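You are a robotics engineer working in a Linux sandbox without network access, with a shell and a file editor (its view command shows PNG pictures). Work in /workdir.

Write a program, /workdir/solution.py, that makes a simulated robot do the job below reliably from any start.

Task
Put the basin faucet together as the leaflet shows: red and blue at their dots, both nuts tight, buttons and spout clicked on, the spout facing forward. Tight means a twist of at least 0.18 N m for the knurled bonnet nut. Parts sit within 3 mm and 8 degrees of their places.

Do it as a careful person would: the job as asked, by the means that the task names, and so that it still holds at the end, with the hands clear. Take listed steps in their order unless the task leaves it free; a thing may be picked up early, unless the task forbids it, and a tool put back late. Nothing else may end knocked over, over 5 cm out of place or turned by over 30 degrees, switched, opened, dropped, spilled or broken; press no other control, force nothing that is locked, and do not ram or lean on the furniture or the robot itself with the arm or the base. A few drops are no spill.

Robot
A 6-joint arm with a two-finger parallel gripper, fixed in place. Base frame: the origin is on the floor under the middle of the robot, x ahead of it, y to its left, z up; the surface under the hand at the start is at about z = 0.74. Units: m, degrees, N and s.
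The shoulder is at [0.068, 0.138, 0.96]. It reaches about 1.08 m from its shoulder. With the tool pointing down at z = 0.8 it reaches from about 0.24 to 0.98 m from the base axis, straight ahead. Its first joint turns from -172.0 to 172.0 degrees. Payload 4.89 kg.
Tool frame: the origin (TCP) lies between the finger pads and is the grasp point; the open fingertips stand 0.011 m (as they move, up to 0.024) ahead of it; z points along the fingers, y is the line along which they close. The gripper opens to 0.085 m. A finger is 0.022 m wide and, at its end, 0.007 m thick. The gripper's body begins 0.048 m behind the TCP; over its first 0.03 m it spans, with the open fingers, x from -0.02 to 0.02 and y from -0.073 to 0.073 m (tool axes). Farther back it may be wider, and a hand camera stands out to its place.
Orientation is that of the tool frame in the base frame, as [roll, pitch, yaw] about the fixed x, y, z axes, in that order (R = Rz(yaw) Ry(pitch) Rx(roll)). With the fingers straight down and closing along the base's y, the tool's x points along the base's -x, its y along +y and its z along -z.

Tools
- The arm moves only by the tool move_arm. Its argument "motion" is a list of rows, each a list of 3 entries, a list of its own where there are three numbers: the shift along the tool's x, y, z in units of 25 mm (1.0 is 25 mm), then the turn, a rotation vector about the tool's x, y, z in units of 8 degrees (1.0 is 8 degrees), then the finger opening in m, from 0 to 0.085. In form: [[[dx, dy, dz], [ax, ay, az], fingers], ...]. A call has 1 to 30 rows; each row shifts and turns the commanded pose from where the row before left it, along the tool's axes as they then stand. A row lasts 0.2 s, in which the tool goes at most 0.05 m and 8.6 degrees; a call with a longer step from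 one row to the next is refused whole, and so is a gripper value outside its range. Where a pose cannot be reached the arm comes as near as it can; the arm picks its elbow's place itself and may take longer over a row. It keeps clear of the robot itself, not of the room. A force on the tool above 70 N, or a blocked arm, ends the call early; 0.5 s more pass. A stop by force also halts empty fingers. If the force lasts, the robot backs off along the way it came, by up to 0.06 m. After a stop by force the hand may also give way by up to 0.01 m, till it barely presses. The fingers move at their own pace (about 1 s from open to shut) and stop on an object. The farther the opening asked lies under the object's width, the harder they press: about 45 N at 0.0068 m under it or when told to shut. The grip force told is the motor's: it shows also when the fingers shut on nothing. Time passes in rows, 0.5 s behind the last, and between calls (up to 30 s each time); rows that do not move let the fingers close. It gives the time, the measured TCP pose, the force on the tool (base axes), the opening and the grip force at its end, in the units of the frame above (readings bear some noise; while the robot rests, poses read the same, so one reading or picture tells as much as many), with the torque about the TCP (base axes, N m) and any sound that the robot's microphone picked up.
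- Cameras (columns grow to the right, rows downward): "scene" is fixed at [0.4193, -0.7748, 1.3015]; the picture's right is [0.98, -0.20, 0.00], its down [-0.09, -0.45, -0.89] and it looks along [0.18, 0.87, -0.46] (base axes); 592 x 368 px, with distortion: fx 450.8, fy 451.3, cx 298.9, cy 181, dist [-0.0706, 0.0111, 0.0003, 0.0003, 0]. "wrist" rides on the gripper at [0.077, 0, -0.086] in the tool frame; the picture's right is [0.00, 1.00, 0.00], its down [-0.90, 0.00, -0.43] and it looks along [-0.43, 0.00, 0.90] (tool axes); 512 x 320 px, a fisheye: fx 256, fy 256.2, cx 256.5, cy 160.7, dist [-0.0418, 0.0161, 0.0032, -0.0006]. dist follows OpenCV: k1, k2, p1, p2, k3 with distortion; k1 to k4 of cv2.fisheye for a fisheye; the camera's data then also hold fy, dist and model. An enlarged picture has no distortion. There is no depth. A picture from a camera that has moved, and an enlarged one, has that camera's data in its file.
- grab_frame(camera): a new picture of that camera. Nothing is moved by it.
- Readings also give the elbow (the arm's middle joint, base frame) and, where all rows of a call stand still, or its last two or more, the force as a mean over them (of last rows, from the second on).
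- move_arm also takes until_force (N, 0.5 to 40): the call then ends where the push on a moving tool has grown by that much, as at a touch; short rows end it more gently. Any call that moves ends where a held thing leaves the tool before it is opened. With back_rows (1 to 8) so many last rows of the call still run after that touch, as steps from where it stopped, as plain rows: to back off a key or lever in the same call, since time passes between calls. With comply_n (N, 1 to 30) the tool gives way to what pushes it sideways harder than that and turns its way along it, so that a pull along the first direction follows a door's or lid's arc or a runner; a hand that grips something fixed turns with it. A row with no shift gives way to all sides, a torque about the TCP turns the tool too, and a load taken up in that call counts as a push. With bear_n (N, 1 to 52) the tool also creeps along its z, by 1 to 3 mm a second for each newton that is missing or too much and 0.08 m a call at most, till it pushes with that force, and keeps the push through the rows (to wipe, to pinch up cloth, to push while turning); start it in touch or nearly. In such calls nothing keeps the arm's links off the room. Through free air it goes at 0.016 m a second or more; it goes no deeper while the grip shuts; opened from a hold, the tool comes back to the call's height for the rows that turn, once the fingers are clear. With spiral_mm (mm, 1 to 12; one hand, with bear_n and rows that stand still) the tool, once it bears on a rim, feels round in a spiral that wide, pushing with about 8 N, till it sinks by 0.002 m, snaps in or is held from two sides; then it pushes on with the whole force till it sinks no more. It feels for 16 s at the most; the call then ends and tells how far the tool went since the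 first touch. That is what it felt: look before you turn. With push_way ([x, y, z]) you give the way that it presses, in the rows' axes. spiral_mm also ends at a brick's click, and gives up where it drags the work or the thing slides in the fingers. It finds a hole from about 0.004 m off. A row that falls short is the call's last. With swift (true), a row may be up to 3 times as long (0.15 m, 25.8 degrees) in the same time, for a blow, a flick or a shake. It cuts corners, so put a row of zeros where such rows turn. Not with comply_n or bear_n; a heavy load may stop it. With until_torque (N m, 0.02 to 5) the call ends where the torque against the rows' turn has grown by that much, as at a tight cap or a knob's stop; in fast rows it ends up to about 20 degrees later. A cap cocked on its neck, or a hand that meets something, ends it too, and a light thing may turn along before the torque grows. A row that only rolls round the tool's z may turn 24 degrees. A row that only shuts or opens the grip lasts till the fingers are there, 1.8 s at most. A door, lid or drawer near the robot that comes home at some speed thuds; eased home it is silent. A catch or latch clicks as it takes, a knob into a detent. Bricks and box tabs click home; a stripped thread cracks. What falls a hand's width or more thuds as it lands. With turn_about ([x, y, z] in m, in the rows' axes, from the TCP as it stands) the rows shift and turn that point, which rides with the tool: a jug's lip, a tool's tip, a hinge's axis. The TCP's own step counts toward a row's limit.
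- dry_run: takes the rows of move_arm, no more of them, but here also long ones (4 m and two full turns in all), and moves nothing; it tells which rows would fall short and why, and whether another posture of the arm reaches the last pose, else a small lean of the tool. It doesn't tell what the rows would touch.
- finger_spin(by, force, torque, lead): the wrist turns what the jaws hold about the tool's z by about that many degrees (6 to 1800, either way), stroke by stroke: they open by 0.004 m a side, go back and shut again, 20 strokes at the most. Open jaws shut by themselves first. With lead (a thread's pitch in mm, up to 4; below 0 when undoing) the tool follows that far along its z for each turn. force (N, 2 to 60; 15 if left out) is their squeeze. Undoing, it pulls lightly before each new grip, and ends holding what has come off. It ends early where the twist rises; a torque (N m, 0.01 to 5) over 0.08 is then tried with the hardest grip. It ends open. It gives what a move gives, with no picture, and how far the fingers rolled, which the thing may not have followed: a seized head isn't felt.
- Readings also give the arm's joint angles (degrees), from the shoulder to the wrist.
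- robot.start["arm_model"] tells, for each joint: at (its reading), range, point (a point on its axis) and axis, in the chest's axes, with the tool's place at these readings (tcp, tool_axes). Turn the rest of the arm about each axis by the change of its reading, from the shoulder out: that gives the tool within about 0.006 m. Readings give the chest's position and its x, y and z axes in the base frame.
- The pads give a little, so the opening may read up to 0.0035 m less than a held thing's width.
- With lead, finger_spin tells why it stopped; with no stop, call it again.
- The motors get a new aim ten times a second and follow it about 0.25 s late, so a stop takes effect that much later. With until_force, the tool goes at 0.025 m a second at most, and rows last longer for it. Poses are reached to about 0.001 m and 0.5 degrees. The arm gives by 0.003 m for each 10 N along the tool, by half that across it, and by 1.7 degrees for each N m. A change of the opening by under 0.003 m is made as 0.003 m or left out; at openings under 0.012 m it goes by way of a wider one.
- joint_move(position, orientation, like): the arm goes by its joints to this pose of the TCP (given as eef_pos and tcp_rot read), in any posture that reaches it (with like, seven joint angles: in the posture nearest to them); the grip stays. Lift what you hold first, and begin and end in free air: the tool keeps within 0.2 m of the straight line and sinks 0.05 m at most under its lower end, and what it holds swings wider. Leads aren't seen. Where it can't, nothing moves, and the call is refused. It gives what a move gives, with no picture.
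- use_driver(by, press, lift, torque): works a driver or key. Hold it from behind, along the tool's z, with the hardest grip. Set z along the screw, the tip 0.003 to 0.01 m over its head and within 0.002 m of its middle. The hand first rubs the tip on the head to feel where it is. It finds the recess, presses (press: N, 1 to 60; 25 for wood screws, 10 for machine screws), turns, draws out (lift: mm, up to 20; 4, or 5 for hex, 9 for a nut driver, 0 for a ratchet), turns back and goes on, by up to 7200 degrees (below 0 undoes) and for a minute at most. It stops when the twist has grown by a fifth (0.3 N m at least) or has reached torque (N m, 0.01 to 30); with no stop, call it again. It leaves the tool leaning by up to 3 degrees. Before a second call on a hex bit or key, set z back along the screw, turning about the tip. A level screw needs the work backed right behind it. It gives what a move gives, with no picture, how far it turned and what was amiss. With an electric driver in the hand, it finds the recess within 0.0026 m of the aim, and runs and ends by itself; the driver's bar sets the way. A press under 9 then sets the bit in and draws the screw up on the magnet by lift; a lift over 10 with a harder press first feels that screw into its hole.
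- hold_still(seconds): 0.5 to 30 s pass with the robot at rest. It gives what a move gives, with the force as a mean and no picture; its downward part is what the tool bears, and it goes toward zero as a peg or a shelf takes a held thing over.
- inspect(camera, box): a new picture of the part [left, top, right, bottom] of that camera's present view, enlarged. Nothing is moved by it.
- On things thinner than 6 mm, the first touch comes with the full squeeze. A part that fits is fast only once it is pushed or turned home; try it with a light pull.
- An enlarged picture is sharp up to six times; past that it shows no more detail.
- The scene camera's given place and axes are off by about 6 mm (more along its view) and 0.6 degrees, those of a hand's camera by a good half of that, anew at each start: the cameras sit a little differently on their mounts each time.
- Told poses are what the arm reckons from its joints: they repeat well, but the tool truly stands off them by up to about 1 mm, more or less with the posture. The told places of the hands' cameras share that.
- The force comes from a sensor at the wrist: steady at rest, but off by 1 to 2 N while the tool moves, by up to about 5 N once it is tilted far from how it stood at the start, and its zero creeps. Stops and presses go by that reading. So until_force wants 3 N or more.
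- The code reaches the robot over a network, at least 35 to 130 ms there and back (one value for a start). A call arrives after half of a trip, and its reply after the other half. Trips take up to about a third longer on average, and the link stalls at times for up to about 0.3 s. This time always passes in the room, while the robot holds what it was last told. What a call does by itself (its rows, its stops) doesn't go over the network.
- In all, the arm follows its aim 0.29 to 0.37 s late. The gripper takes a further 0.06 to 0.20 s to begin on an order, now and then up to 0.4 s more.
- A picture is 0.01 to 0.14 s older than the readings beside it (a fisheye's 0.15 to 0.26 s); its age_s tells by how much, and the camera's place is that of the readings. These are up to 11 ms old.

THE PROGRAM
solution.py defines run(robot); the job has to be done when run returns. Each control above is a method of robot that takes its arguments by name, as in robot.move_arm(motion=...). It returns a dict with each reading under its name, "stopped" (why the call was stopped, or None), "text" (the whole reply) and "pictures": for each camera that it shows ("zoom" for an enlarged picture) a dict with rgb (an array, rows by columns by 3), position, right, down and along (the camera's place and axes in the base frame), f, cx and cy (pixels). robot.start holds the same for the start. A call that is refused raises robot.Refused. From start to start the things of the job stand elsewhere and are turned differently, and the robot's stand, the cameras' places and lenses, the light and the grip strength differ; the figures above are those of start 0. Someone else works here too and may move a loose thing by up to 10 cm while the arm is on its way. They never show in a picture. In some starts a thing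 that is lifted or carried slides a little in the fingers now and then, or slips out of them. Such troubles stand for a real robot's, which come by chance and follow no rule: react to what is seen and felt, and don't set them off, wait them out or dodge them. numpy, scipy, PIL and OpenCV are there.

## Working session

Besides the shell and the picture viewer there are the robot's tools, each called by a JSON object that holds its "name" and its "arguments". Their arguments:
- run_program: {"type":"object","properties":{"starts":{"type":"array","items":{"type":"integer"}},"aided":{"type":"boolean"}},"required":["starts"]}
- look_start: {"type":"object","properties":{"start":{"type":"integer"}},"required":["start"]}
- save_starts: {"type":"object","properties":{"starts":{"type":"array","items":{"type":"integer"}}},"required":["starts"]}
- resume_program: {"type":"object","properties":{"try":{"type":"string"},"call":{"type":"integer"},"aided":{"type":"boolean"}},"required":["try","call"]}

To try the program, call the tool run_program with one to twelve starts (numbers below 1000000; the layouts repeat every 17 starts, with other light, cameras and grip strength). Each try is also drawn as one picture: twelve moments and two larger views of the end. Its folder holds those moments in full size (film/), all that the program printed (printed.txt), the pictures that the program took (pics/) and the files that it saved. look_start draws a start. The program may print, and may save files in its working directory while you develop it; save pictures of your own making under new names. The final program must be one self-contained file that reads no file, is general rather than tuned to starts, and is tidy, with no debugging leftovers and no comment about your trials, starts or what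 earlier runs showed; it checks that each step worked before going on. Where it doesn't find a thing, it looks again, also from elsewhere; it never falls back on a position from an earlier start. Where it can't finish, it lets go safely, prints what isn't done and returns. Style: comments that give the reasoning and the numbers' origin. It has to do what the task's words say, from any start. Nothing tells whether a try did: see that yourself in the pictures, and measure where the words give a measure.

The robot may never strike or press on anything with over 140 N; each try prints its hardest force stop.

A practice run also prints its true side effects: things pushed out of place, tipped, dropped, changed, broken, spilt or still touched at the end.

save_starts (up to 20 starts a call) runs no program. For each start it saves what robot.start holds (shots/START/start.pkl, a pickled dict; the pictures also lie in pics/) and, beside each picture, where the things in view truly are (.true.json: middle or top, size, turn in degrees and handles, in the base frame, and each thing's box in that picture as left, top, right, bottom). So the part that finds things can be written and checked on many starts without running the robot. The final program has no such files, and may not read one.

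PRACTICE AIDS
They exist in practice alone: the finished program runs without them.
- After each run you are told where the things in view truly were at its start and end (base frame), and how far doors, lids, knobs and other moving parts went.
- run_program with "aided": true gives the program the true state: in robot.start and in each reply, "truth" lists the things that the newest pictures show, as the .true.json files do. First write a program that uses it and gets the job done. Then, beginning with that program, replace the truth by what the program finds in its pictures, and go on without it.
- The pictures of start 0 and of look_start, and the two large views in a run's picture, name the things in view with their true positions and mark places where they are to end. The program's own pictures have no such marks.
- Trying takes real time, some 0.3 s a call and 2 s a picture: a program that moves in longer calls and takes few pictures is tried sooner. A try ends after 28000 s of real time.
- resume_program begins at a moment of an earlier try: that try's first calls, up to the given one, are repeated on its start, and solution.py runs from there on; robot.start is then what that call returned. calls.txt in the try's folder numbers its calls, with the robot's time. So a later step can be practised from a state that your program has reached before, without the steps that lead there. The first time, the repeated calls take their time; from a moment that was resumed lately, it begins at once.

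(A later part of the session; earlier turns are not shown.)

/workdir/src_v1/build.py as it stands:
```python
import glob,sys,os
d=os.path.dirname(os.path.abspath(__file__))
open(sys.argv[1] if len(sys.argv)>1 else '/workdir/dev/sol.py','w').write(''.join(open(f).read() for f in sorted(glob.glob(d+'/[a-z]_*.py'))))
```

```bash
cd /workdir && cat src/e_arm.py src/f_world.py src/g_scout.py
```

```text
# ----------------------------------------------------------------- the arm

DOWN = pose(np.diag([-1.0, 1, -1]))  # the tool's attitude with the fingers straight down
WIDE_OPEN = 0.085


def tool_attitude(yaw, lean=0):
    """With yaw along the arm the camera is on the robot's side; lean tips the fingers toward it."""
    return turn(Z, yaw) @ DOWN @ turn(Y, lean)


def blend(start, end, share):
    """The pose that lies so far along the straight way between two."""
    swivel = untwist(inverse(start) @ end) * [0, 0, 0, share, share, share]
    return shift(share * (end - start)[:3, 3]) @ start @ twist(swivel)


def paced(way, step):
    """Poses along way(0..1), so close that each is one row of move_arm."""
    count = 1
    while True:
        poses = [way(share) for share in np.linspace(0, 1, count + 1)]
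        moves = np.array([untwist(inverse(a) @ b) for a, b in zip(poses, poses[1:])])
        excess = (np.linalg.norm(moves.reshape(-1, 2, 3), axis=2) / [step, np.radians(8)]).max()
        if excess <= 1:
            return poses[1:]
        count = int(count * excess) + 1


def straight(start, end, step):
    return paced(functools.partial(blend, start, end), step)


class Kinematics:
    """The arm's postures with the elbow up, from the lengths in the robot's own model."""

    def __init__(self, start):
        model = start["arm_model"]
        points, axes, tcp = (np.array(model[key]) for key in ("point", "axis", "tcp"))
        across, ahead = unit(axes[1]), np.array(model["tool_axes"][2])
        self.shoulder = start["chest position"] + points[0]
        self.upper, self.fore = np.linalg.norm(np.cross(np.diff(points[2:5], axis=0), across), axis=1)
        self.hand = (tcp - points[5]) @ ahead
        wrist = tcp - self.hand * ahead
        self.offset, self.neck = (wrist - points[0]) @ across, (points[4] - wrist) @ unit(axes[5])
        # Keep off the stretched elbow and off the wrist's singular posture.
        self.ranges = np.delete(model["range"], 2, axis=0)
        self.ranges[2, 0], self.ranges[4] = 8, (20, 160)

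    def solve(self, tool, spare=4):
        """The joint angles, with spare degrees to their stops, and points along forearm and wrist; or None."""
        x, ahead = tool[:3, 0], tool[:3, 2]
        wrist = tool[:3, 3] - self.hand * ahead - self.shoulder
        if np.hypot(*wrist[:2]) < 2 * self.offset:
            return None
        pan = np.arctan2(wrist[1], wrist[0]) - np.arcsin(self.offset / np.hypot(*wrist[:2]))
        out, across = np.array([[np.cos(pan), np.sin(pan), 0], [-np.sin(pan), np.cos(pan), 0]])
        neck = unit(np.cross(across, ahead))
        knuckle = wrist + self.neck * neck
        reach, height = knuckle @ out, knuckle[2]
        cosine = (reach ** 2 + height ** 2 - self.upper ** 2 - self.fore ** 2) / (2 * self.upper * self.fore)
        if abs(cosine) > 1:
            return None
        bend = np.arccos(cosine)
        lift = np.arctan2(reach, height) - np.arctan2(self.fore * np.sin(bend), self.upper + self.fore * cosine)
        angles = np.degrees([pan, lift, bend, lift + bend - np.arctan2(neck[2], -neck @ out),
                             np.arccos(ahead @ across), np.arctan2(np.cross(neck, x) @ ahead, neck @ x)])
        if (angles - spare < self.ranges[:, 0]).any() or (angles + spare > self.ranges[:, 1]).any():
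            return None
        elbow = self.upper * (np.sin(lift) * out + np.cos(lift) * Z)
        chain = [elbow, knuckle - self.offset * across, knuckle, wrist]
        return angles, self.shoulder + np.vstack([np.linspace(a, b, 6) for a, b in zip(chain, chain[1:])])

    @staticmethod
    def attitude(angles):
        pan, lift, bend, pitch, swivel, roll = angles
        return turn(Z, pan) @ turn(Y, lift + bend - pitch) @ turn(X, 90 - swivel) @ DOWN @ turn(Z, roll)

    def polar(self, point):
        """A point's distance from the first joint's axis, its bearing from there and its height."""
        return np.array([np.hypot(*(point - self.shoulder)[:2]), heading(point - self.shoulder), point[2]])

    def point(self, radius, bearing, height):
        return np.r_[self.shoulder[:2], height] + radius * turn(Z, bearing)[:3, 0]


class Arm:
    """The robot's controls in terms of poses.

    The rows of move_arm add up on a commanded pose that is never told, and the
    tool sticks up to 0.6 mm and 0.3 degrees off it. So that pose, the aim, is
    tracked here and corrected by the readings with a Kalman filter.
    """

    def __init__(self, robot):
        self.robot, self.kinematics = robot, Kinematics(robot.start)
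        self.opening = WIDE_OPEN
        self.held = None  # the part in the fingers, as a body in the tool frame
        self.clicked = False  # whether a click has been heard since this was last cleared
        self.note(robot.start, resync=True)
        self.fisheye = robot.start["pictures"]["wrist"]
        self.camera = inverse(self.tool) @ camera_pose(self.fisheye)

    def note(self, reply, resync=False):
        self.reply, self.width = reply, reply["grip_width"]
        self.force = np.array(reply["ft_force"])
        self.clicked |= any(word in str(reply.get("heard")) for word in ("snap", "click"))
        self.tool = pose(Rotation.from_euler("xyz", reply["tcp_rot"], degrees=True).as_matrix(), reply["eef_pos"])
        if resync:
            self.aim, self.doubt = self.tool, np.diag(np.repeat([1 * MM, 0.006], 3) ** 2)

    def angles(self):
        return np.delete(self.reply["joint angles"], 2)

    def correct_aim(self, travelled):
        # An error in the aim's turn becomes one of position as the tool travels.
        growth = np.eye(6)
        growth[:3, 3:] = np.cross(travelled, np.eye(3))
        self.doubt = growth @ self.doubt @ growth.T + np.diag(np.repeat([0.1 * MM, 0.0003], 3) ** 2)
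        gain = self.doubt @ np.linalg.inv(self.doubt + np.diag(np.repeat([0.5 * MM, 0.004], 3) ** 2))
        change = gain @ np.r_[(self.tool - self.aim)[:3, 3], untwist(self.tool @ inverse(self.aim))[3:]]
        self.aim = pose((twist(change) @ self.aim)[:3, :3], self.aim[:3, 3] + change[:3])
        self.doubt -= gain @ self.doubt

    def follow(self, poses, steer=True, **options):
        """Go through the poses, one a row. Returns why the robot stopped early, or None."""
        while poses:
            # A correction of the aim may have made the first step too long for one row.
            poses = straight(self.aim, poses[0], 0.045) + poses[1:]
            stretch = [self.aim, *poses[:30]]
            moves = [untwist(inverse(a) @ b) for a, b in zip(stretch, stretch[1:])]
            rows = [[(move[:3] / 0.025).tolist(), (np.degrees(move[3:]) / 8).tolist(), float(self.opening)]
                    for move in moves]
            reply = self.robot.move_arm(motion=rows, **options)
            self.aim, bearing = stretch[-1], "bear_n" in options
            self.note(reply, resync=bool(reply["stopped"]) or bearing)
            if not reply["stopped"]:
                poses = poses[30:]
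                if steer and not bearing:
                    self.correct_aim((stretch[-1] - stretch[0])[:3, 3])
            elif "left the tool" in reply["stopped"] and self.held:
                self.held = None
                raise Setback("it slipped out of the fingers")
            elif "left the tool" in reply["stopped"] and not bearing:
                # Fingers that have only pushed a part are told of its leaving too; they go on.
                poses = poses[np.argmin([abs(place - self.aim).sum() for place in poses[:30]]):]
            else:
                return reply["stopped"]
        return None

    def move(self, poses):
        """Go through free air; a stop there is a setback."""
        if stopped := self.follow(poses):
            raise Setback(stopped)

    def feel(self, target, force, step=4 * MM):
        """Go straight toward the target till something pushes back so hard. Tells whether it did.

        The stop comes a row and a half late, which adds 5 N for each mm of step.
        """
        return bool(self.follow(straight(self.aim, target, step), steer=False, until_force=force))

    def bear(self, force, poses=None, **options):
        """Push straight down with that force, for two seconds or while going through the poses."""
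        self.follow(poses or [self.aim] * 10, bear_n=force, push_way=(-self.aim[2, :3]).tolist(), **options)

    def unload(self):
        """Back the aim out of what is pressed; the arm gives 3 mm for each 10 N, half that sideways."""
        self.follow([shift(self.force * [0.15, 0.15, 0.3] * MM) @ self.aim], steer=False)
        self.note(self.reply, resync=True)

    def fingertips(self):
        return carry(self.tool, fingertip(self.width) * Z)

    def grip(self, opening):
        self.opening = opening
        self.follow([self.aim], steer=False)

    def picture(self, point=None, size=None):
        """An enlarged picture, size wide at that point; without a point, the widest square one."""
        box = [96, 0, 416, 320]
        if point is not None:
            local = carry(inverse(self.tool @ self.camera), point)
            tilt = np.radians(angle(local, Z))
            bent = tilt * np.polyval([*self.fisheye["dist"][::-1], 1], tilt ** 2)
            middle = [self.fisheye["cx"], self.fisheye["cy"]] + self.fisheye["f"] * bent * unit(local[:2])
            # A box of 64 pixels is enlarged a little past the six times at which it stays sharp.
            half = np.clip(self.fisheye["f"] * size / 2 / np.linalg.norm(local), 32, 160)
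            middle = np.clip(middle, half, [512 - half, 320 - half])
            box = np.r_[middle - half, middle + half].astype(int).tolist()
        # Pictures are up to 0.26 s older than the readings, so the arm has to be at rest.
        self.note(self.robot.hold_still(seconds=0.5))
        return self.robot.inspect(camera="wrist", box=box)["pictures"]["zoom"]


# ------------------------------------------------- what stands where

class Table:
    """A map of the work surface: where it is bare, and how high the clutter behind it may stand."""

    def __init__(self, views, centre):
        self.grid = square(np.r_[centre[:2], TABLE], 0.85)
        seen = np.any([view.paint_at(self.grid) & GREEN for view in views], 0)
        self.bare = cv2.morphologyEx(np.uint8(seen), cv2.MORPH_OPEN, disc(0.02)) > 0
        wide = cv2.findNonZero(cv2.morphologyEx(np.uint8(self.bare), cv2.MORPH_OPEN, disc(0.06)))
        if wide is None:
            raise Setback("no table in sight")
        self.top = cv2.fillConvexPoly(np.uint8(self.bare * 0), cv2.convexHull(wide), 1) > 0
        self.rise = np.zeros(self.bare.shape)

    def at(self, layer, points):
        cells = ((points - self.grid[0, 0])[..., :2] / CELL + 0.5).astype(int).clip(0, len(layer) - 1)
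        return layer[cells[..., 1], cells[..., 0]]

    def mark_clutter(self, base, known):
        """What is neither bare, nor known, nor as small as a part is the leaflet, a box or the wall."""
        strange = np.uint8(~self.bare & ~footprint(known, self.grid, 0.025))
        clutter = cv2.morphologyEx(strange, cv2.MORPH_OPEN, disc(0.07))
        self.top &= cv2.dilate(clutter, disc(0.02)) == 0
        # The leaflet leans back at some 55 degrees and is 0.27 m high, like the tallest of the rest.
        back = base.pose[:3, 1]
        behind = (clutter > 0) & ((self.grid - base.middle()) @ back > 0)
        depth = np.cumprod([self.at(behind, self.grid - way * back) for way in np.arange(0, 0.17, CELL)], 0).sum(0)
        self.rise = np.minimum(depth * CELL * np.tan(np.radians(62)), 0.3)

    def gap(self, points):
        """How high the points stand over the table and the clutter."""
        return points[..., 2] - TABLE - self.at(self.rise, points)


class Room:
    """The things that the arm has to keep clear of, as a cloud of points over the table's map."""

    AMPLE = 0.03  # more room than this isn't told apart

    def __init__(self, kinematics, table, bodies):
        self.kinematics, self.table = kinematics, table
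        self.points = np.vstack([body.skin() for body in bodies] + [[0, 0, 0]])
        self.tree = cKDTree(self.points, balanced_tree=False)

    def gap(self, points):
        return (self.table.gap(points) if self.table else points[..., 2] - TABLE).min()

    def distance(self, body):
        """From a body to the nearest thing."""
        local = carry(inverse(body.pose), self.points)
        low, high = body.shape.corners.min(0) - self.AMPLE, body.shape.corners.max(0) + self.AMPLE
        near = local[((local > low) & (local < high)).all(1)]
        return body.shape.distance(near).min(initial=self.AMPLE)

    def clearance(self, tool, width, spare=4):
        """The least room round hand and forearm at a pose; below 0 where they touch or don't reach."""
        posture = self.kinematics.solve(tool, spare)
        hand = Body(gripper(width), tool)
        corners = carry(tool, hand.shape.corners)
        # The first two solids are the fingers, which may come close to the table.
        if posture is None or self.gap(corners[:16]) < 0.5 * MM:
            return -1
        # Forearm and wrist are under 0.055 m in radius.
        links = min(self.tree.query(posture[1], distance_upper_bound=0.1)[0].min(), self.gap(posture[1])) - 0.055
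        least = min(links, self.gap(corners[16:]))
        return least if least < 0 else min(least, self.distance(hand))

    def top_near(self, places):
        """The height of the tallest thing within 0.14 m of these places, to allow for one that was moved."""
        apart = cKDTree(places[:, :2]).query(self.points[:, :2], distance_upper_bound=0.14)[0]
        return self.points[np.isfinite(apart), 2].max(initial=TABLE)


class World:
    """The things by name, as last seen. Parts that are in the hand or lost have no entry."""

    def __init__(self, kinematics):
        self.kinematics, self.table, self.things, self.mounted = kinematics, None, {}, set()
        self.last_seen = {}  # where to begin the search for a lost part

    def others(self, *names):
        return [body for name, body in self.things.items() if name not in names]

    def room(self, *without):
        return Room(self.kinematics, self.table, self.others(*without))

    def free_spot(self, name, near):
        """A place for a part with bare table all round, well within reach and not far from near."""
        table = self.table
        free = table.top & ~footprint(self.others(name), table.grid, 0.01)
        space = cv2.distanceTransform(np.uint8(free), cv2.DIST_L2, 5) * CELL
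        reach = np.linalg.norm((table.grid - self.kinematics.shoulder)[..., :2], axis=-1)
        away = np.linalg.norm(table.grid - near, axis=-1)
        score = np.minimum(space, 0.12) - np.maximum(abs(reach - 0.62) - 0.12, 0) - 0.04 * away
        return table.grid[np.unravel_index(score.argmax(), score.shape)]


def travel(arm, room, target):
    """Rise, swing round the first joint over the things on the way, and come down to the target."""
    kinematics, width = arm.kinematics, round(max(arm.opening, arm.width), 3)
    posture = kinematics.solve(target, 0)
    if posture is None:
        raise Setback("a place is out of reach")
    # Turning as the joints would keeps the wrist off its stops, whichever way round that is.
    first, last = arm.angles(), posture[0]
    ends = np.array([kinematics.polar(arm.aim[:3, 3]), kinematics.polar(target[:3, 3])])

    def swing(ends, share):
        return (shift(kinematics.point(*(ends[0] + share * (ends[1] - ends[0]))))
                @ kinematics.attitude(first + share * (last - first)))

    shares = np.linspace(0, 1, 15)
    direct = np.array([swing(ends, share) for share in shares])
    corners = np.vstack([gripper(width).corners] + ([carry(arm.held.pose, arm.held.shape.corners)] if arm.held else []))
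    level = room.top_near(direct[:, :3, 3]) + 0.025 - (direct[:, 2, :3] @ corners.T).min()
    for higher, inward in sorted(itertools.product((0, 0.05, 0.1, 0.18), (0, 0.03, 0.07, 0.12, 0.2)), key=sum):
        way = functools.partial(swing, np.maximum(ends - [inward, 0, 0], [0, -np.inf, level + higher]))
        if all(room.clearance(way(share), width, spare=0) > 0.012 for share in shares):
            step = 0.025 if arm.held else 0.04
            # The arm lags and cuts corners, so it rests for a row at each.
            return arm.move([*straight(arm.aim, way(0), step), way(0), *paced(way, step), way(1),
                             *straight(way(1), target, 0.025)])
    raise Setback("no clear way for the arm")


# ------------------------------------------------------------ looking about

class Scout:
    """Takes the camera round and keeps the world's picture of the things up to date."""

    def __init__(self, arm, world):
        self.arm, self.world, self.lens = arm, world, None

    def view(self, point=None, size=None):
        return View(self.arm.picture(point, size), self.lens, self.arm.tool, round(self.arm.width, 3))

    def sweep(self, radius, lean, bearings):
        """Wide pictures from an arc 0.33 m over the table, which is above all that stands on it."""
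        self.arm.opening = WIDE_OPEN
        for bearing in bearings:
            place = self.arm.kinematics.point(radius, bearing, TABLE + 0.33)
            travel(self.arm, self.world.room(), shift(place) @ tool_attitude(bearing, lean))
            yield self.arm.picture(), self.arm.tool

    def survey(self, radius, lean, bearings):
        shots = list(self.sweep(radius, lean, bearings))
        self.lens = self.lens or Lens(table_colour([picture for picture, _ in shots]))
        return [View(picture, self.lens, tool, WIDE_OPEN) for picture, tool in shots]

    def survey_far(self):
        """The back of the table, from those places of an outer arc that lie over it."""
        kinematics, table = self.arm.kinematics, self.world.table
        bearings = kinematics.polar(self.world.things["base"].middle())[1] + np.arange(54, -55, -18)
        return self.survey(0.72, -12, [bearing for bearing in bearings
                                       if table.at(table.top, kinematics.point(0.72, bearing, TABLE))])

    def look_round(self, point, size, count, hidden_by=()):
        """Close-ups of a point from directions as different as the arm and the room allow."""
        arm, room = self.arm, self.world.room()
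        arm.opening, options = WIDE_OPEN, []
        for yaw, lean in itertools.product(range(0, 360, 15), range(-20, 61, 10)):
            attitude = tool_attitude(yaw, lean)
            # The hand stays above the standing spout, the tallest of the things that may not be known yet.
            for distance in (0.3, 0.36):
                tool = shift(point - carry(attitude @ arm.camera, distance * Z)) @ attitude
                if carry(tool, gripper(WIDE_OPEN).corners)[:, 2].min() > TABLE + 0.145:
                    if room.clearance(tool, WIDE_OPEN) > 0.025:
                        options.append((tool, (tool @ arm.camera)[:3, 2], arm.kinematics.solve(tool)[0][5]))
                    break
        # What stands within 0.02 m of the point is its seat, which hides a part only partly.
        options = [o for o in options
                   if first_hit(hidden_by, point - 0.3 * o[1], o[1][None], 4 * MM)[0] > 0.28] or options
        # Views 45 degrees apart place a point well enough; past that, the least turning of the wrist decides.
        roll = arm.angles()[5]
        chosen = sorted(options, key=lambda o: angle(o[1], -Z) + 0.1 * abs(o[2] - roll))[:1]
        while len(chosen) < min(count, len(options)):
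            chosen.append(max(options, key=lambda o: min(45 if count < 4 else 90, *(angle(o[1], c[1]) for c in chosen))
                              - 0.05 * abs(o[2] - roll)))
        views = []
        for tool, _, _ in sorted(chosen, key=lambda o: o[2] * np.sign(-roll)):
            travel(arm, room, tool)
            views.append(self.view(point, size))
        return views

    def find_base(self):
        """Find the base and, on it, how the camera sits on the hand. Returns the wide views taken."""
        # The scene camera is set up to look at the work, so the search starts where its axis meets the table.
        scene = camera_pose(self.arm.robot.start["pictures"]["scene"])
        focus = scene[:3, 3] + scene[:3, 2] * (TABLE - scene[2, 3]) / scene[2, 2]
        bearing, views = self.arm.kinematics.polar(focus)[1], []
        for radius, offsets in ((0.48, np.arange(-54, 55, 18)), (0.6, np.arange(63, -64, -18))):
            views += self.survey(radius, 0, bearing + offsets)
            table = Table(views, focus)
            score, base = base_guess(views, table)
            if score < LIKELY:
                continue
            table.mark_clutter(base, [base])
            self.world.table, self.world.things["base"] = table, base
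            close = self.look_round(base.middle(), 0.28, 7)
            base = calibrate(close + best_views(views, base.middle()), base)
            if quality(close, base, []) > LIKELY:
                self.world.things["base"] = base
                return views
        raise Setback("the faucet's base is not to be seen")

    def open_up(self):
        """Find the base, map the table and take stock of the kit."""
        world = self.world
        views = self.find_base()
        views += self.survey_far()
        world.table = Table(views, world.things["base"].middle())
        self.search(views, "rest")
        world.table.mark_clutter(world.things["base"], world.others())
        # The spout is hard to see against the leaflet and is the worst obstacle, so it gets more views.
        world.last_seen["spout"] = world.things.get("rest", world.things["base"]).middle()
        views += self.look_round(world.last_seen["spout"], 0.4, 5)
        doubtful = self.search_all(views, KIT)
        for name in doubtful:
            with contextlib.suppress(Setback):  # it is sought again when its turn comes
                self.locate(name)

    def search_all(self, views, names):
        """Seek these things and return those that remain in doubt.

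        One piece of chrome is easily taken for another. So the clear finds come
        first: they explain patches that the others might be drawn to.
        """
        for least in (SURE, FAINT):
            missing = [name for name in names if name not in self.world.things]
            scores = {name: self.search(views, name, least) for name in missing if name != "spout" or least < SURE}
        return [name for name, score in scores.items() if score < (SURE if name == "spout" else LIKELY)]

    def search(self, views, name, least=FAINT):
        """Seek a thing on what the others leave unexplained, and note it if its quality is the least asked."""
        world, table = self.world, self.world.table
        others, part, rest = world.others(), KIT.get(name), world.things.get("rest")
        if name == "rest":
            score, body = find_rest(views, table, others)
        elif part is SPOUT:
            score, body = find_spout(views, table, world.last_seen[name], others)
        else:
            fallen = name in world.last_seen
            reach = np.linalg.norm((table.grid - world.kinematics.shoulder)[..., :2], axis=-1)
            free = table.top & (reach < 1.15) & ~footprint(others, table.grid, 0.002)
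            spots = patches(views, table.grid + min(1.5 * part.middle[2], 0.02 if fallen else 0.04) * Z,
                            part.mark, part.size, free, 4)
            score, body = find_part(views, part, spots, others, fallen)
            if part is ROD and rest:
                in_holder = refit(views, [Body(ROD, rest.pose @ shift(np.r_[HOLDER, 12] * MM))], others)
                score, body = max((score, body), in_holder, key=lambda result: result[0])
        if score > least:
            world.things[name] = body
        return score

    def confirm(self, name):
        """Look closely at a part where it is thought to be, and place it exactly. Tells whether it is there."""
        world = self.world
        body, others = world.things[name], world.others(name)
        part, middle = body.shape, body.middle()
        if part is SPOUT:
            views = self.look_round(middle, 0.24, 6)
            found = refit(views, [body], others, 6 * MM)
            if found[0] < SURE:
                found = max(found, find_spout(views, world.table, middle, others), key=lambda result: result[0])
        else:
            views = self.look_round(middle, 2 * part.radius + 0.04, 2, others)
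            turned = [body.at(body.pose @ yaw) for yaw in yaws(part.period or 1, 15)]
            found = refit(views, turned, others, 4 * MM)
            if found[0] < SURE:
                found = max(found, find_part(views, part, [middle], others, True), key=lambda result: result[0])
        if found[0] > LIKELY:
            world.things[name] = found[1]
        return found[0] > LIKELY

    def locate(self, name):
        """Make sure where a part is: first where it was, then round about there, then all over the table."""
        world = self.world
        if name in world.things:
            world.last_seen[name] = world.things[name].middle()
            if self.confirm(name):
                return
        base = world.things["base"].middle()
        last_seen = world.last_seen.setdefault(name, base)
        for attempt in range(3):
            world.things.pop(name, None)
            if attempt == 1:
                bearing = self.arm.kinematics.polar(base)[1]
                views = self.survey(0.48, 0, bearing + np.arange(-54, 55, 18)) + self.survey_far()
            else:
                views = self.look_round(np.r_[last_seen[:2], TABLE + 0.02], 0.36, 5)
            self.search_all(views, [*self.forget_moved(views), name])
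            if name in world.things and self.confirm(name):
                return
        world.things.pop(name, None)
        raise Setback("it is nowhere to be seen")

    def forget_moved(self, views):
        """Drop the loose things that these views no longer show at their places, and return their names."""
        world, moved = self.world, []
        for name, body in world.things.items():
            near = best_views(views, body.middle())
            if name != "base" and name not in world.mounted and len(near) > 2:
                moved += [name] * bool(refit(near, [body], world.others(name))[0] < FAINT)
        world.last_seen.update((name, world.things.pop(name).middle()) for name in moved)
        return moved
```

```bash
cd /workdir && cat src/h_hands.py
```

```text
# ------------------------------------------------------------ handling parts

# pose is the tool's in the part's frame; opening is the fingers' on their way to it.
Grip = namedtuple("Grip", "pose width opening cost working")
APPROACH = 0.05  # the hand comes to a grip, and leaves it, along the fingers for so far


def openings(width):
    """The fingers pass 9 mm from a part; where that is too wide, 4 mm."""
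    return [(round(width + 0.018, 3), 0), (round(width + 0.008, 3), 0.4)]


def from_above(fingertips, width, step, openings):
    """Grips along a part's axis, all round it in steps of so many degrees."""
    return [Grip(shift((fingertips + fingertip(width)) * Z) @ tool_attitude(spin), width, opening, cost, True)
            for opening, cost in openings for spin in range(0, 360, step)]


def working_grips(part):
    hold = part.holds[0]
    return from_above(part.fingertips, hold.width, hold.step, openings(hold.width))


def other_grips(part, places):
    """Grips from any side in which the hand comes from above, and clears the table, at all these places."""
    grips = []
    offsets = np.array(list(itertools.product((0, -6, 6), (3, 5, 8, 12, 16)))) * MM
    for hold in part.holds:
        way = hold.end - hold.start
        line = hold.start + spaced(0, 1, MM / np.linalg.norm(way))[:, None] * way
        closed, tip = gripper(round(hold.width, 3)), fingertip(hold.width)
        # A point of the hold's line comes to lie on the pad: so far aside, and so far from the fingertips.
        on_pad = np.tile(np.c_[offsets[:, 0], 0 * offsets[:, 0], tip - offsets[:, 1]], (5, 1))
        on_line = np.repeat(line[(spaced(0, len(line), len(line) / 4.5)).astype(int)], len(offsets), axis=0)
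        for spin, pitch in itertools.product(range(0, 360, hold.step), np.arange(-180, 180, 7.5)):
            axes = axes_along(unit(way)) @ tool_attitude(spin, pitch)[:3, :3]
            tilts = np.array([angle(place[:3, :3] @ axes[:, 2], -Z) for place in places])
            slants = np.array([abs(place[2, :3] @ axes[:, 1]) for place in places])
            if tilts.max() > 62 or slants.max() > 0.55:
                continue
            origins = on_line - on_pad @ axes.T
            local = (line - origins[:, None]) @ axes
            # Contact counts in full where it lies 4 mm or more inside the pad's edges.
            inside = np.minimum(0.011 - abs(local[..., 0]), 0.015 - abs(tip - 0.015 - local[..., 2]))
            contact = np.clip(inside / (4 * MM), 0, 1).sum(1)
            fingers = origins[:, None] + closed.corners[:16] @ axes.T
            lowest = np.min([carry(place, fingers)[..., 2].min(1) for place in places], 0) - TABLE
            lever = np.linalg.norm(on_line - part.middle, axis=1)
            costs = 6 / (contact + 0.1) + 8 * lever + ((tilts / 55) ** 2).sum() + 2 * slants.sum()
            costs[(lowest < np.maximum(1.2 * MM, 0.012 * slants.max())) | (contact < 3)] = np.inf
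            for index in np.argsort(costs)[:4]:
                place = pose(axes, origins[index])
                if costs[index] < np.inf and Body(closed, place).distance(part.skin[::5]).min() > -1.2 * MM:
                    grips += [Grip(place, hold.width, opening, costs[index] + cost, False)
                              for opening, cost in openings(hold.width)]
                    break
    return sorted(grips, key=lambda grip: grip.cost)


def access(room, tool, grip):
    """What it costs to come to a grip or to leave it: the less room, the more; inf if there is none."""
    if room.kinematics.solve(tool) is None:
        return np.inf
    cost = 0
    for place, width in ((tool, round(grip.width, 3)), (tool, grip.opening),
                         (tool @ shift(-APPROACH / 2 * Z), grip.opening), (tool @ shift(-APPROACH * Z), grip.opening),
                         (shift(APPROACH * Z) @ tool, round(grip.width, 3))):
        clearance = room.clearance(place, width)
        if clearance < 2 * MM:
            return np.inf
        cost += 0.5 * (1 - clearance / room.AMPLE) ** 4
    return cost


Plan = namedtuple("Plan", "cost grip goal")


class Hands:
    """Takes parts up, sees how they lie in the fingers, and puts them down."""

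    def __init__(self, arm, world, scout):
        self.arm, self.world, self.scout = arm, world, scout
        self.grip = None  # the last one taken

    def plan(self, name, grips, goals):
        """The best way to take a part and to bring it to one of the goals (pose and cost), or None."""
        body, room, solve = self.world.things[name], self.world.room(name), self.arm.kinematics.solve
        best = Plan(np.inf, None, None)
        for grip in grips:
            if grip.cost >= best.cost:
                break
            tool = body.pose @ grip.pose
            cost = grip.cost + access(room, tool, grip)
            if cost >= best.cost:
                continue
            roll = solve(tool)[0][5]
            cost += abs(roll - self.arm.angles()[5]) / 900
            reachable = [(cost + extra + abs(posture[0][5] - roll) / 900, index)
                         for index, (goal, extra) in enumerate(goals) if (posture := solve(goal @ grip.pose))]
            for so_far, index in sorted(reachable)[:8]:
                goal = goals[index][0]
                if so_far < best.cost and (total := so_far + access(room, goal @ grip.pose, grip)) < best.cost:
                    best = Plan(total, grip, goal)
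        return best if best.grip else None

    def close_on(self, name, grip):
        """Go to a part, check that it is still there, and close the fingers on it."""
        arm, world = self.arm, self.world
        body = world.things[name]
        tool = body.pose @ grip.pose
        self.grip, arm.opening = grip, grip.opening
        travel(arm, world.room(), tool @ shift(-APPROACH * Z))
        view = self.scout.view(body.middle(), 2 * body.shape.radius + 0.02)
        score, seen = best_fit([view], [body], world.others(name), freedom((3, 3, 0), (0, 0, 0)), 3 * MM)
        if score < 0.8 * LIKELY or np.linalg.norm(seen.middle() - body.middle()) > 4 * MM:
            raise Setback("it is no longer where it was seen")
        if arm.feel(tool, 7):
            raise Setback("the fingers met something on their way")
        # 7 mm under a rigid part's width gives the full squeeze; the soft seal gives way by as much.
        arm.grip(max(grip.width - 7 * MM, 0))
        if body.shape is not SEAL and not -4 * MM < arm.width - grip.width < 2.5 * MM:
            raise Setback("the fingers did not close on it")
        # The fingers centre the part between them; the other ways it lies as the tool came to stand.
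        arm.held = body.at(shift((inverse(arm.tool) @ tool)[:3, 3] * [1, 0, 1]) @ inverse(grip.pose))
        del world.things[name]

    def lift(self, plumb):
        """Raise the held part; unless plumb, at the slant that best frees it from what it leans on."""
        arm, room, way = self.arm, self.world.room(), Z
        if not plumb:
            ways = [Z] + [unit(Z + slant * out) for slant in (0.4, 1) for out in circle(1, 1)]
            width = round(arm.width, 3)

            def freeness(way):
                tools = [shift(way * far) @ arm.tool for far in np.linspace(0.01, APPROACH, 5)]
                return 0.02 * way[2] + sum(min(room.distance(arm.held.at(tool @ arm.held.pose)),
                                               room.clearance(tool, width), 8 * MM) for tool in tools)
            way = max(ways, key=freeness)
        if arm.feel(shift(APPROACH * way) @ arm.aim, 14):
            raise Setback("it is caught on something")

    def check_held(self):
        """See how the part lies in the fingers: it may have slid or swung between the pads."""
        arm, others, axes = self.arm, self.world.others(), self.arm.tool[:3, :3]
        shape = squeezed_seal(arm.held.pose[1, :3]) if arm.held.shape is SEAL else arm.held.shape
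        body = Body(shape, self.held_pose())
        views = [self.scout.view(body.middle(), 2 * shape.radius + 0.025)]
        score, seen = best_fit(views, [body], others, freedom((0.3, 0, 0), (0, 0, 0), axes), 1.5 * MM)
        pads = carry(arm.tool, (fingertip(arm.width) - 6 * MM) * Z)
        sinking = unit(axes[2, 1] * axes[:, 1] - Z)
        guesses = [body.at(shift(slid * MM * sinking) @ about(pads, turn(axes[:, 1], swung)) @ body.pose)
                   for slid in (0, 3, 6, 10) for swung in (0, -7, 7, -16, 16)]
        slid_score, slid = best_fit(views, guesses, others, freedom((3, 0.2, 3), (0.2, 6, 0.2), axes), 3 * MM)
        if max(score, slid_score) < 0.8 * FAINT:
            raise Setback("it can't be made out in the fingers")
        # One picture misjudges depth by 1 mm and tilt by 2 degrees, so only more than that is believed.
        change = untwist(inverse(seen.pose) @ slid.pose)
        if slid_score > score + 0.03 and (np.linalg.norm(slid.middle() - seen.middle()) > 1.5 * MM
                                          or np.linalg.norm(change[3:]) > np.radians(3.5)):
            seen = slid
        arm.held = arm.held.at(inverse(arm.tool) @ seen.pose)

    def held_pose(self):
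        return self.arm.tool @ self.arm.held.pose

    def over(self, goal, height):
        """The tool's pose that has the held part so high over a goal."""
        return shift(height * Z) @ goal @ inverse(self.arm.held.pose)

    def hover(self, goal, height):
        """Carry the held part to so high over a goal, and set it right there by a look."""
        travel(self.arm, self.world.room(), self.over(goal, height))
        self.check_held()
        self.arm.move(straight(self.arm.aim, self.over(goal, height), 0.01))

    def let_go(self, name, level=None):
        """Open and withdraw. level is the height of the part's foot, if a push has made it slide in the pads."""
        arm, place = self.arm, self.held_pose()
        place[2, 3] = level or place[2, 3]
        self.world.things[name], arm.held = arm.held.at(place), None
        arm.grip(self.grip.opening)
        self.withdraw()

    def withdraw(self):
        self.arm.feel(self.arm.aim @ shift(-APPROACH * Z), 12)

    def put_down(self, name, goal):
        """Set the held part on the table, by feel."""
        self.arm.feel(self.over(goal, -6 * MM), 4, 2 * MM)
        self.let_go(name)
        self.world.things[name] = self.world.things[name].at(goal)

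    def clear(self, name):
        """After a setback, get the hand empty and clear; a part that is still in it goes back to the table."""
        arm = self.arm
        if arm.held:
            arm.unload()
            self.lift(plumb=True)
            place = self.held_pose()
            goal = resting(arm.held.shape, pose(place[:3, :3]), self.world.free_spot(name, place[:3, 3])).pose
            travel(arm, self.world.room(), self.over(goal, 0.03))
            self.put_down(name, goal)
        elif arm.opening < WIDE_OPEN:
            arm.unload()
            arm.grip(max(arm.width, self.grip.opening))
            self.withdraw()

    def set_aside(self, name):
        """Move a part that is too far, hemmed in or the wrong way up to a free spot, and right it."""
        body = self.world.things[name]
        part, spot = body.shape, self.world.free_spot(name, body.middle())
        # The hand tilts by 60 degrees at most, so what is upside down is first laid on its side.
        lying = [turn(X, side) @ turn(Z, spin) for side in (90, -90) for spin in ((0,) if part is SPOUT else (0, 45, 90))]
        for attitudes in ([lying] if part in (SPOUT, ROD) else [[np.eye(4)], lying]):
            plans = []
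            for attitude in attitudes:
                place = resting(part, attitude, spot).pose
                goals = [(about(spot, yaw) @ place, 0) for yaw in yaws(360, 30)]
                plans.append(self.plan(name, other_grips(part, [body.pose, place]), goals))
            if plan := min(filter(None, plans), key=lambda plan: plan.cost, default=None):
                self.close_on(name, plan.grip)
                self.lift(plumb=False)
                self.hover(plan.goal, 0.025)
                return self.put_down(name, plan.goal)
        raise Setback("there is no way to take hold of it")
```

```bash
cd /workdir && cat src/i_job.py dev/tail.py tmp/lib.py dev/mk.sh
```

```text
# ------------------------------------------------------------------ the job

# Heights of a part's foot over the table, in mm: clear of all that stands at its
# seat, past the last ledge on which it can catch on its way down, and home.
Heights = namedtuple("Heights", "clear entered home")
Step = namedtuple("Step", "name place heights finish")

# Push fits take 45 N at most, and 52 N is all that the arm can bear on them with.
PUSHES = (26, 38, 46, 52, 52)


class Assembly:
    """The leaflet's steps: each is tried till a look at the result bears it out."""

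    def __init__(self, robot):
        self.arm = Arm(robot)
        self.world = World(self.arm.kinematics)
        self.scout = Scout(self.arm, self.world)
        self.hands = Hands(self.arm, self.world, self.scout)
        self.silent = set()

    def steps(self):
        base = self.world.things["base"]
        views = self.scout.look_round(carry(base.pose, np.r_[0, DOTS[0][1], 21] * MM), 0.26, 2)
        dots = [square(carry(base.pose, np.r_[dot, 21] * MM), 3 * MM, MM) for dot in DOTS]
        redness = [paint_share(views, dot, RED).mean() - paint_share(views, dot, BLUE).mean() for dot in dots]
        if abs(redness[0] - redness[1]) < 0.2:
            raise Setback("the red and the blue dot are not to be seen")
        valves = dict(zip(("hot", "cold"), SOCKETS if redness[0] > redness[1] else SOCKETS[::-1]))
        layers = (("cartridge", Heights(66, 48, 34), self.push_home),
                  ("nut", Heights(104, 52.5, 44.4), self.screw_down),
                  ("cover", Heights(104, 32.5, 30), self.leave),
                  ("handle", Heights(104, 75.5, 72.8), self.leave),
                  ("button", Heights(106, 93, 90), self.click_on))
        return [*(Step(f"{side} {kind}", socket, heights, finish)
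                  for kind, heights, finish in layers for side, socket in valves.items()),
                Step("seal", POST, Heights(72, 62, 35), self.push_over),
                Step("spout", POST, Heights(72, 50, 42.3), self.swing_and_click),
                Step("lift rod", GUIDE, Heights(66, 38, 32), self.leave)]

    def seat(self, step):
        """The part's pose at home. The spout's x, and so its nozzle, points to the base's front."""
        return self.world.things["base"].pose @ shift(np.r_[step.place, step.heights.home] * MM) @ turn(Z, -90)

    def seats(self, step):
        """The poses at which the part may be put on, each with a cost."""
        part = KIT[step.name]
        if part is SPOUT:
            # It swivels till it clicks, so it may go on askew if the hand needs the room beside a valve.
            return [(self.seat(step) @ turn(Z, yaw), abs(yaw) / 300) for yaw in range(-50, 51, 10)]
        return [(self.seat(step) @ yaw, 0) for yaw in yaws(360, part.period or 30)]

    def is_on(self, step):
        """Whether the part has been put on its seat, home or not."""
        place = self.world.things[step.name].pose
        return (np.linalg.norm((place - self.seat(step))[:2, 3]) < 5 * MM and place[2, 2] > 0.9
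                and height_of(place) < step.heights.clear - 6)

    def bring(self, step):
        """Put the part on its seat from wherever it lies, and keep hold of it."""
        name, part, hands = step.name, KIT[step.name], self.hands
        # What lies upside down and far away has to be set aside three times.
        for _ in range(4):
            self.scout.locate(name)
            if self.is_on(step):
                return
            body = self.world.things[name]
            plan = upright(body) and hands.plan(name, working_grips(part), self.seats(step))
            if not plan and part in (SPOUT, ROD):
                plan = hands.plan(name, other_grips(part, [body.pose, self.seat(step)]), self.seats(step))
            if plan:
                hands.close_on(name, plan.grip)
                hands.lift(plumb=plan.grip.working and part is not SPOUT)
                hands.hover(plan.goal, (step.heights.clear - step.heights.home) * MM)
                return self.work_down(step)
            hands.set_aside(name)
        raise Setback("it could not be brought into a good grip")

    def work_down(self, step):
        """Lower the held part. Where it catches, feel round for the way in; where it wedges, rock it."""
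        arm, hands = self.arm, self.hands
        # A squeezed seal's hole is too narrow for the post, so it is only set on the post's tip.
        lowest = 59 if arm.held.shape is SEAL else step.heights.home - 2
        for rocking in (0, 0, 2, 0, 3, 0, None):
            arm.feel(shift((lowest - height_of(hands.held_pose())) * MM * Z) @ arm.aim, 4, 2 * MM)
            if height_of(hands.held_pose()) < step.heights.entered:
                return
            if rocking == 0:
                arm.bear(10, spiral_mm=3)
            elif rocking:
                turns = [turn(axis, side * rocking) for side in (1, -1) for axis in (X, Y, 1.5 * Z)] + [np.eye(4)]
                arm.bear(12, [about(hands.held_pose()[:3, 3], rock) @ arm.aim for rock in turns for _ in range(3)])
            arm.unload()
        raise Setback("it does not go on")

    def hold(self, step):
        """Have the part, which is on its seat, in the working grip and as far down as it goes freely."""
        arm, hands = self.arm, self.hands
        if arm.held and hands.grip.working:
            return
        if arm.held:
            hands.let_go(step.name)
            if not (self.scout.confirm(step.name) and self.is_on(step)):
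                raise Setback("it did not stay on its seat")
        body = self.world.things[step.name]
        plan = hands.plan(step.name, working_grips(body.shape), [(body.pose, 0)])
        if not plan:
            raise Setback("there is no room to take hold of it")
        hands.close_on(step.name, plan.grip)
        self.work_down(step)

    def press(self, done):
        """Bear down ever harder till it is done, and once more to be sure."""
        for force in PUSHES:
            self.arm.bear(force)
            if done():
                break
        self.arm.bear(force)
        self.arm.unload()

    def tamp(self, step, top, width, done):
        """Press on the part's top with the empty fingertips, which stand width apart."""
        arm, world = self.arm, self.world
        world.things[step.name] = Body(KIT[step.name], self.seat(step))
        # The fingers pass closer to the post than a plan allows, so they are planned for a little wider.
        grips = from_above(top * MM, width + 3 * MM, 15, [(width + 3 * MM, 0)])
        plan = self.hands.plan(step.name, grips, [(self.seat(step), 0)])
        if not plan:
            raise Setback("there is no room to press on it")
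        tool = self.seat(step) @ plan.grip.pose
        travel(arm, world.room(), shift(APPROACH * Z) @ tool)
        arm.grip(width)
        arm.feel(shift(-2 * MM * Z) @ tool, 5, 3 * MM)
        self.press(done)
        self.hands.withdraw()

    # The ways to finish a step. Each begins with the part on its seat.

    def leave(self, step):
        """Covers, handles and the rod just rest in their places."""
        if not self.arm.held:
            self.hold(step)
        self.hands.let_go(step.name)

    def push_home(self, step):
        """The pads slip at some 20 N; the fingertips then push on the cartridge's neck, 37 mm over its foot."""
        self.hold(step)
        self.press(lambda: height_of(self.arm.fingertips()) < step.heights.home + 38.5)
        self.hands.let_go(step.name, self.seat(step)[2, 3])

    def screw_down(self, step):
        """0.25 N m leaves a good margin over the 0.18 asked for. The thread has three turns of 1.75 mm."""
        arm = self.arm
        self.hold(step)
        self.world.things[step.name], arm.held = Body(NUT, self.seat(step)), None
        for _ in range(4):
            arm.note(arm.robot.finger_spin(by=1080, force=15, torque=0.25, lead=1.75), resync=True)
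            if stopped := arm.reply["stopped"]:
                break
        arm.opening = arm.width
        self.hands.withdraw()
        if "rose to the torque" not in str(stopped):
            raise Setback("it does not get tight")

    def click_on(self, step):
        if self.arm.held:
            self.hands.let_go(step.name)
        self.tamp(step, 10.8, 0, lambda: self.arm.clicked)
        self.demand_click(step)

    def push_over(self, step):
        """The seal rounds out as the fingers ease off; they then straddle the post and push it down."""
        arm = self.arm
        if arm.held:
            arm.grip(0.0275)
            self.hands.let_go(step.name)
        self.tamp(step, 8, 0.021, lambda: height_of(arm.fingertips()) < step.heights.home + 9)

    def swing_and_click(self, step):
        """Once it has clicked the spout no longer swivels, so it is turned to the front first."""
        arm, hands, seat = self.arm, self.hands, self.seat(step)
        self.hold(step)
        # It hangs a little askew on its post, too, which would jam it.
        now = hands.held_pose()
        goal = pose(seat[:3, :3], np.r_[seat[:2, 3], now[2, 3]])
        arm.follow(paced(lambda share: blend(now, goal, share) @ inverse(now) @ arm.aim, 2 * MM),
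                   steer=False, until_force=25)
        self.press(lambda: arm.clicked)
        hands.let_go(step.name, seat[2, 3])
        self.demand_click(step)

    def demand_click(self, step):
        """A click moves a part by only 2 mm, too little to be sure of by eye, so a silent one gets a second go."""
        if self.arm.clicked:
            return
        if step.name not in self.silent:
            self.silent.add(step.name)
            raise Setback("it has not clicked")
        print(f"No click was heard from the {step.name}, though it was pressed twice with all force.")

    def sits(self, step, views):
        """Whether the pictures show the part home, with a margin to the task's 3 mm and 8 degrees."""
        world, seat = self.world, self.seat(step)
        body, part = world.things[step.name], KIT[step.name]
        skew = skew_of(body.pose, seat, part.period)
        guesses = [body, *(body.at(shift(high * MM * Z) @ seat @ turn(Z, skew)) for high in (0, 2, 5, 9))]
        score, body = best_fit(views, guesses, world.others(step.name), freedom((1, 1, 3), (3, 3, 10)), 3 * MM)
        world.things[step.name] = body
        return (score > FAINT and np.linalg.norm((body.pose - seat)[:3, 3]) < 2.7 * MM
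                and angle(body.pose[:3, 2], Z) < 6 and abs(skew_of(body.pose, seat, part.period)) < 6)

    def check(self, step):
        part = KIT[step.name]
        views = self.scout.look_round(carry(self.seat(step), part.middle), 2 * part.radius + 0.03, 3,
                                      self.world.others(step.name))
        if not self.sits(step, views):
            raise Setback("it does not sit right")

    def mount(self, step):
        self.arm.clicked = False
        for _ in range(6):
            try:
                self.hands.clear(step.name)
                self.bring(step)
                step.finish(step)
                self.check(step)
                self.world.mounted.add(step.name)
                return print(f"The {step.name} is on.")
            except Setback as setback:
                print(f"The {step.name}: {setback}.")
                self.world.last_seen[step.name] = self.arm.fingertips()
        self.hands.clear(step.name)
        raise Setback(f"the {step.name} could not be put on")

    def work(self):
        self.scout.open_up()
        for step in self.steps():
            self.mount(step)


def run(robot):
    assembly = Assembly(robot)
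    try:
        assembly.work()
    except (Setback, robot.Refused) as trouble:
        print(f"Stopped: {trouble}. Not done:", ", ".join(name for name in KIT if name not in assembly.world.mounted))


# ---- development tail
import pickle, time, traceback, os
np.set_printoptions(precision=2, suppress=True, linewidth=200)
_LOG, _TRUTH, _CTX, _JOB, _CALLS = [], {}, [], [], [0]
_NAMES = {id(v): k.split()[-1] for k, v in KIT.items()} | {id(BASE): 'base', id(REST): 'rest'}
def _fmt(x):
    if isinstance(x, Body):
        s = f"<{_NAMES.get(id(x.shape))} {(x.middle()-[0,0,TABLE])*1e3} up{x.pose[2,2]:.2f} yaw{heading(x.pose[:3,0]):.0f}"
        T = [t for n, L in _TRUTH.items() for t in L if {'cartridge':'cartridge','rod':'rod','rest':'rest','spout':'faucet spout'}.get(_NAMES.get(id(x.shape)), _NAMES.get(id(x.shape), '?')) in n]
        if T: s += f" err{min((((carry(x.pose, np.array([0.0485, 0, 0.052])) if x.shape is SPOUT else x.middle())-t['centre'])*1e3 for t in T), key=np.linalg.norm).round(1)}"
        return s + ">"
    if isinstance(x, Plan): return f"Plan({x.cost:.2f} w{x.grip.opening} {'work' if x.grip.working else 'other'} {untwist(x.grip.pose)[:3]*1e3} z{x.grip.pose[:3,2]})"
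    if isinstance(x, Step): return x.name
    if isinstance(x, (float, np.floating)): return f"{x:.3g}"
    if isinstance(x, tuple) and len(x) == 2: return f"({_fmt(x[0])},{_fmt(x[1])})"
    if isinstance(x, (str, bool, int, np.bool_)): return str(x)
    return ''
def _trace(owner, name, after=None, quiet=False):
    f = getattr(owner, name) if owner else globals()[name]
    def g(*a, **k):
        _CTX.append(name + ':' + ','.join(filter(None, map(_fmt, a)))[:40]); t0 = time.process_time(); n0 = len(_LOG)
        try: r = f(*a, **k)
        finally: label = _CTX.pop()
        arm = _JOB[0].arm
        if not quiet: print(f"{arm.reply['time_s']:6.1f} #{_CALLS[0]} p{len(_LOG)} {' '*len(_CTX)}{label} -> {_fmt(r)} {after(_JOB[0], *a) if after else ''}", flush=True)
        return r
    setattr(owner, name, g) if owner else globals().__setitem__(name, g)
def _state(j, *a):
    arm = j.arm; s = f"F{arm.force} w{arm.width} g{arm.reply['finger_force']} {'CLICKED' * arm.clicked} {(arm.reply['stopped'] or '')[8:50]}"
    if arm.held and 'base' in j.world.things: s = f"held@{carry(inverse(j.world.things['base'].pose), (arm.tool @ arm.held.pose)[:3,3])*1e3} " + s
    else: s = f"tip {(arm.tool[2,3]-TABLE-fingertip(arm.width))*1e3:.1f} " + s
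    return s
def _held(j, *a):
    h = j.arm.held
    return f"{untwist(h.pose)[:3]*1e3} axis{h.pose[:3,2]*57.3} {_fmt(h.at(j.arm.tool @ h.pose))}"
_trace(Scout, 'find_base', lambda j, *a: f"{untwist(j.world.things['base'].pose)[[0,1,5]]*[1e3,1e3,57.3]} mount {untwist(j.scout.lens.mount)*1e3}")
_trace(Scout, 'search', lambda j, s, v, n, *a: _fmt(j.world.things.get(n)))
_trace(Scout, 'confirm', lambda j, s, n: _fmt(j.world.things.get(n)))
_trace(Hands, 'plan'); _trace(Hands, 'close_on', _held); _trace(Hands, 'check_held', _held); _trace(Hands, 'set_aside'); _trace(Hands, 'let_go', quiet=True)
_trace(Arm, 'feel', _state); _trace(Arm, 'bear', _state); _trace(Arm, 'unload', _state)
for _n in ('refit', 'find_spout', 'base_guess'): _trace(None, _n, quiet=_n == 'refit')
_bf = best_fit
def best_fit(*a, **k):
    r = _bf(*a, **k)
    c = [x.split(':')[0] for x in _CTX]
    if c and (c[-1] in ('close_on', 'sits', 'check_held') or c[-2:] == ['confirm', 'refit']): print('            fit', c[-1], _fmt(r))
    return r
_trace(Assembly, 'sits', lambda j, s, st, v: f"{untwist(inverse(j.seat(st)) @ j.world.things[st.name].pose)*[1e3,1e3,1e3,57.3,57.3,57.3]}")
_trace(Assembly, 'screw_down', _state); _trace(Hands, 'clear', quiet=True)
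_pic = Arm.picture
def _picture(self, *a):
    z = _pic(self, *a); j = _JOB[0]
    _LOG.append(dict(z, rgb=cv2.imencode('.png', z['rgb'])[1], tool=self.tool, w=round(self.width, 3), ctx=list(_CTX), truth={k: list(v) for k, v in _TRUTH.items()}, t=self.reply['time_s'],
                     things={k: b.pose for k, b in j.world.things.items()}, held=self.held and self.held.pose, lens=j.scout.lens and (j.scout.lens.mount, j.scout.lens.green)))
    return z
Arm.picture = _picture
class _Robot:
    def __init__(s, r): s.r, s.start, s.Refused = r, r.start, r.Refused
    def __getattr__(s, n):
        def call(**k):
            r = getattr(s.r, n)(**k); _CALLS[0] += 1
            new = {}
            for t in r.get('truth') or []: new.setdefault(t['name'], []).append(t)
            if n == 'inspect':
                for k_, L in new.items():
                    old = [o for o in _TRUTH.get(k_, []) if all(np.linalg.norm(np.subtract(o['centre'], t['centre'])) > 0.03 for t in L)]
                    _TRUTH[k_] = L + old[:3]
            if n == 'finger_spin': print('            spin', r['eef_pos'], r.get('fingers rolled'), r['stopped'], r.get('heard'))
            elif r.get('heard') or (r.get('stopped') and 'as much as was asked' not in r['stopped']): print('            !!', n, r.get('heard'), r['stopped'])
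            return r
        return call
_mount = Assembly.mount
def _dump(self, name):
    w = self.world
    pickle.dump(dict(last_seen=dict(w.last_seen), things={k: b.pose for k, b in w.things.items()}, mounted=set(w.mounted), table=w.table.__dict__, lens=(self.scout.lens.mount, self.scout.lens.green), start=self.arm.robot.start, call=_CALLS[0]),
                open(f"state_{name.replace(' ', '_')}.pkl", 'wb'))
def _mount2(self, step):
    _dump(self, step.name)
    print(f"==== {step.name} #{_CALLS[0]} cpu {time.process_time():.0f}")
    return _mount(self, step)
Assembly.mount = _mount2
_init = Assembly.__init__
def _init2(self, robot): _JOB.append(self); _init(self, robot)
Assembly.__init__ = _init2
def _shape(n): return {'base': BASE, 'rest': REST}.get(n) or KIT[n]
def _load(j, S):
    w = j.world; w.things = {k: Body(_shape(k), p) for k, p in S['things'].items()}; w.mounted = S['mounted']; w.last_seen = S.get('last_seen', {})
    w.table = Table.__new__(Table); w.table.__dict__ = S['table']; j.scout.lens = Lens(S['lens'][1]); j.scout.lens.mount = S['lens'][0]
_run = run
import builtins
_SAID = []; _OUT = open('trace.txt', 'w')
def print(*a, **k):
    t = ' '.join(map(str, a))
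    if (t.startswith('The ') and not t.endswith('is on.')) or t.startswith('Stopped') or t.startswith('Traceback'): _SAID.append(t[-110:])
    _OUT.write(t + '\n'); _OUT.flush()
def run(robot):
    r = _Robot(robot)
    try:
        if 'arm_model' in robot.start and not _HOOK: _run(r)
        else:
            S = pickle.load(open(_STATE, 'rb')) if 'arm_model' not in robot.start else None
            j = Assembly.__new__(Assembly)
            if S:
                now = r.start; r.start = S['start']; j.__init__(r); j.arm.note(now, resync=True); j.arm.opening = j.arm.width; _load(j, S); _CALLS[0] = S['call']
            else: j.__init__(r); j.scout.open_up()
            if _HOOK: _HOOK(j)
            else:
                for step in j.steps():
                    if step.name not in j.world.mounted: j.mount(step)
    except Exception: traceback.print_exc(); print(traceback.format_exc()[-900:])
    pickle.dump(_LOG, open('log.pkl', 'wb'))
    builtins.print('; '.join(_SAID)[-600:])
    builtins.print(f"END mounted {len(_JOB[0].world.mounted)} t {_JOB[0].arm.reply['time_s']} calls {_CALLS[0]} pics {len(_LOG)} cpu {time.process_time():.0f}")
_HOOK = _STATE = None
import sys, pickle, os, subprocess
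subprocess.run(['python3','/workdir/src/build.py'])
exec(open('/workdir/dev/sol.py').read())
np.set_printoptions(precision=2, suppress=True, linewidth=200)
def shape_of(n): return {'base': BASE, 'rest': REST}.get(n) or KIT[n]
class FakeRobot:
    def __init__(s, start): s.start = start
    class Refused(Exception): pass
def load_state(run, step):
    S = pickle.load(open(f"/workdir/runs/{run}/state_{step.replace(' ','_')}.pkl", 'rb'))
    j = Assembly(FakeRobot(S['start'])); w = j.world
    w.things = {k: Body(shape_of(k), p) for k, p in S['things'].items()}; w.mounted = S['mounted']
    w.table = Table.__new__(Table); w.table.__dict__ = S['table']; j.scout.lens = Lens(S['lens'][1]); j.scout.lens.mount = S['lens'][0]
    return j
def load_log(run):
    L = pickle.load(open(f"/workdir/runs/{run}/log.pkl", 'rb'))
    return L
def view_of(e, lens=None):
    if lens is None:
        lens = Lens(e['lens'][1]); lens.mount = e['lens'][0]
    return View(dict(e, rgb=cv2.imdecode(e['rgb'], 1)), lens, e['tool'], e['w'])
def things_of(e): return {k: Body(shape_of(k), p) for k, p in e['things'].items()}
def drawn(e, bodies=(), v=None, colour=(255,0,255), size=400):
    img = cv2.imdecode(e['rgb'], 1).copy(); v = v or view_of(e)
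    for b in bodies:
        p = edge_samples(v, b, [], 1e-3)[0]
        for x, y in v.pixels(p): cv2.circle(img, (int(round(x)), int(round(y))), 0, colour, -1)
    return cv2.resize(img, (size, size), interpolation=cv2.INTER_AREA)
def sheet(imgs, cols=4, out='/workdir/tmp/m.png'):
    imgs = list(imgs); imgs += [imgs[0]*0]*(-len(imgs) % cols)
    cv2.imwrite(out, np.vstack([np.hstack(imgs[i:i+cols]) for i in range(0, len(imgs), cols)])[..., ::-1])
def table_map(j, size=600):
    t = j.world.table; img = np.zeros((*t.bare.shape, 3), np.uint8)
    img[..., 1] = 90*t.bare + 60*t.top; img[..., 0] = (t.rise/0.3*200 + 55*(t.rise > 0)); img[..., 2] = 255*footprint(j.world.others(), t.grid, 0.001)
    return cv2.resize(img[::-1], (size, size), interpolation=cv2.INTER_NEAREST)
#!/bin/bash
# mk.sh [extra.py] : dev build with tail
cd /workdir; python3 src/build.py; cat dev/sol.py dev/tail.py $1 > solution.py; python3 -m py_compile solution.py && python3 -m pyflakes dev/sol.py 2>/dev/null; wc -l dev/sol.py
```

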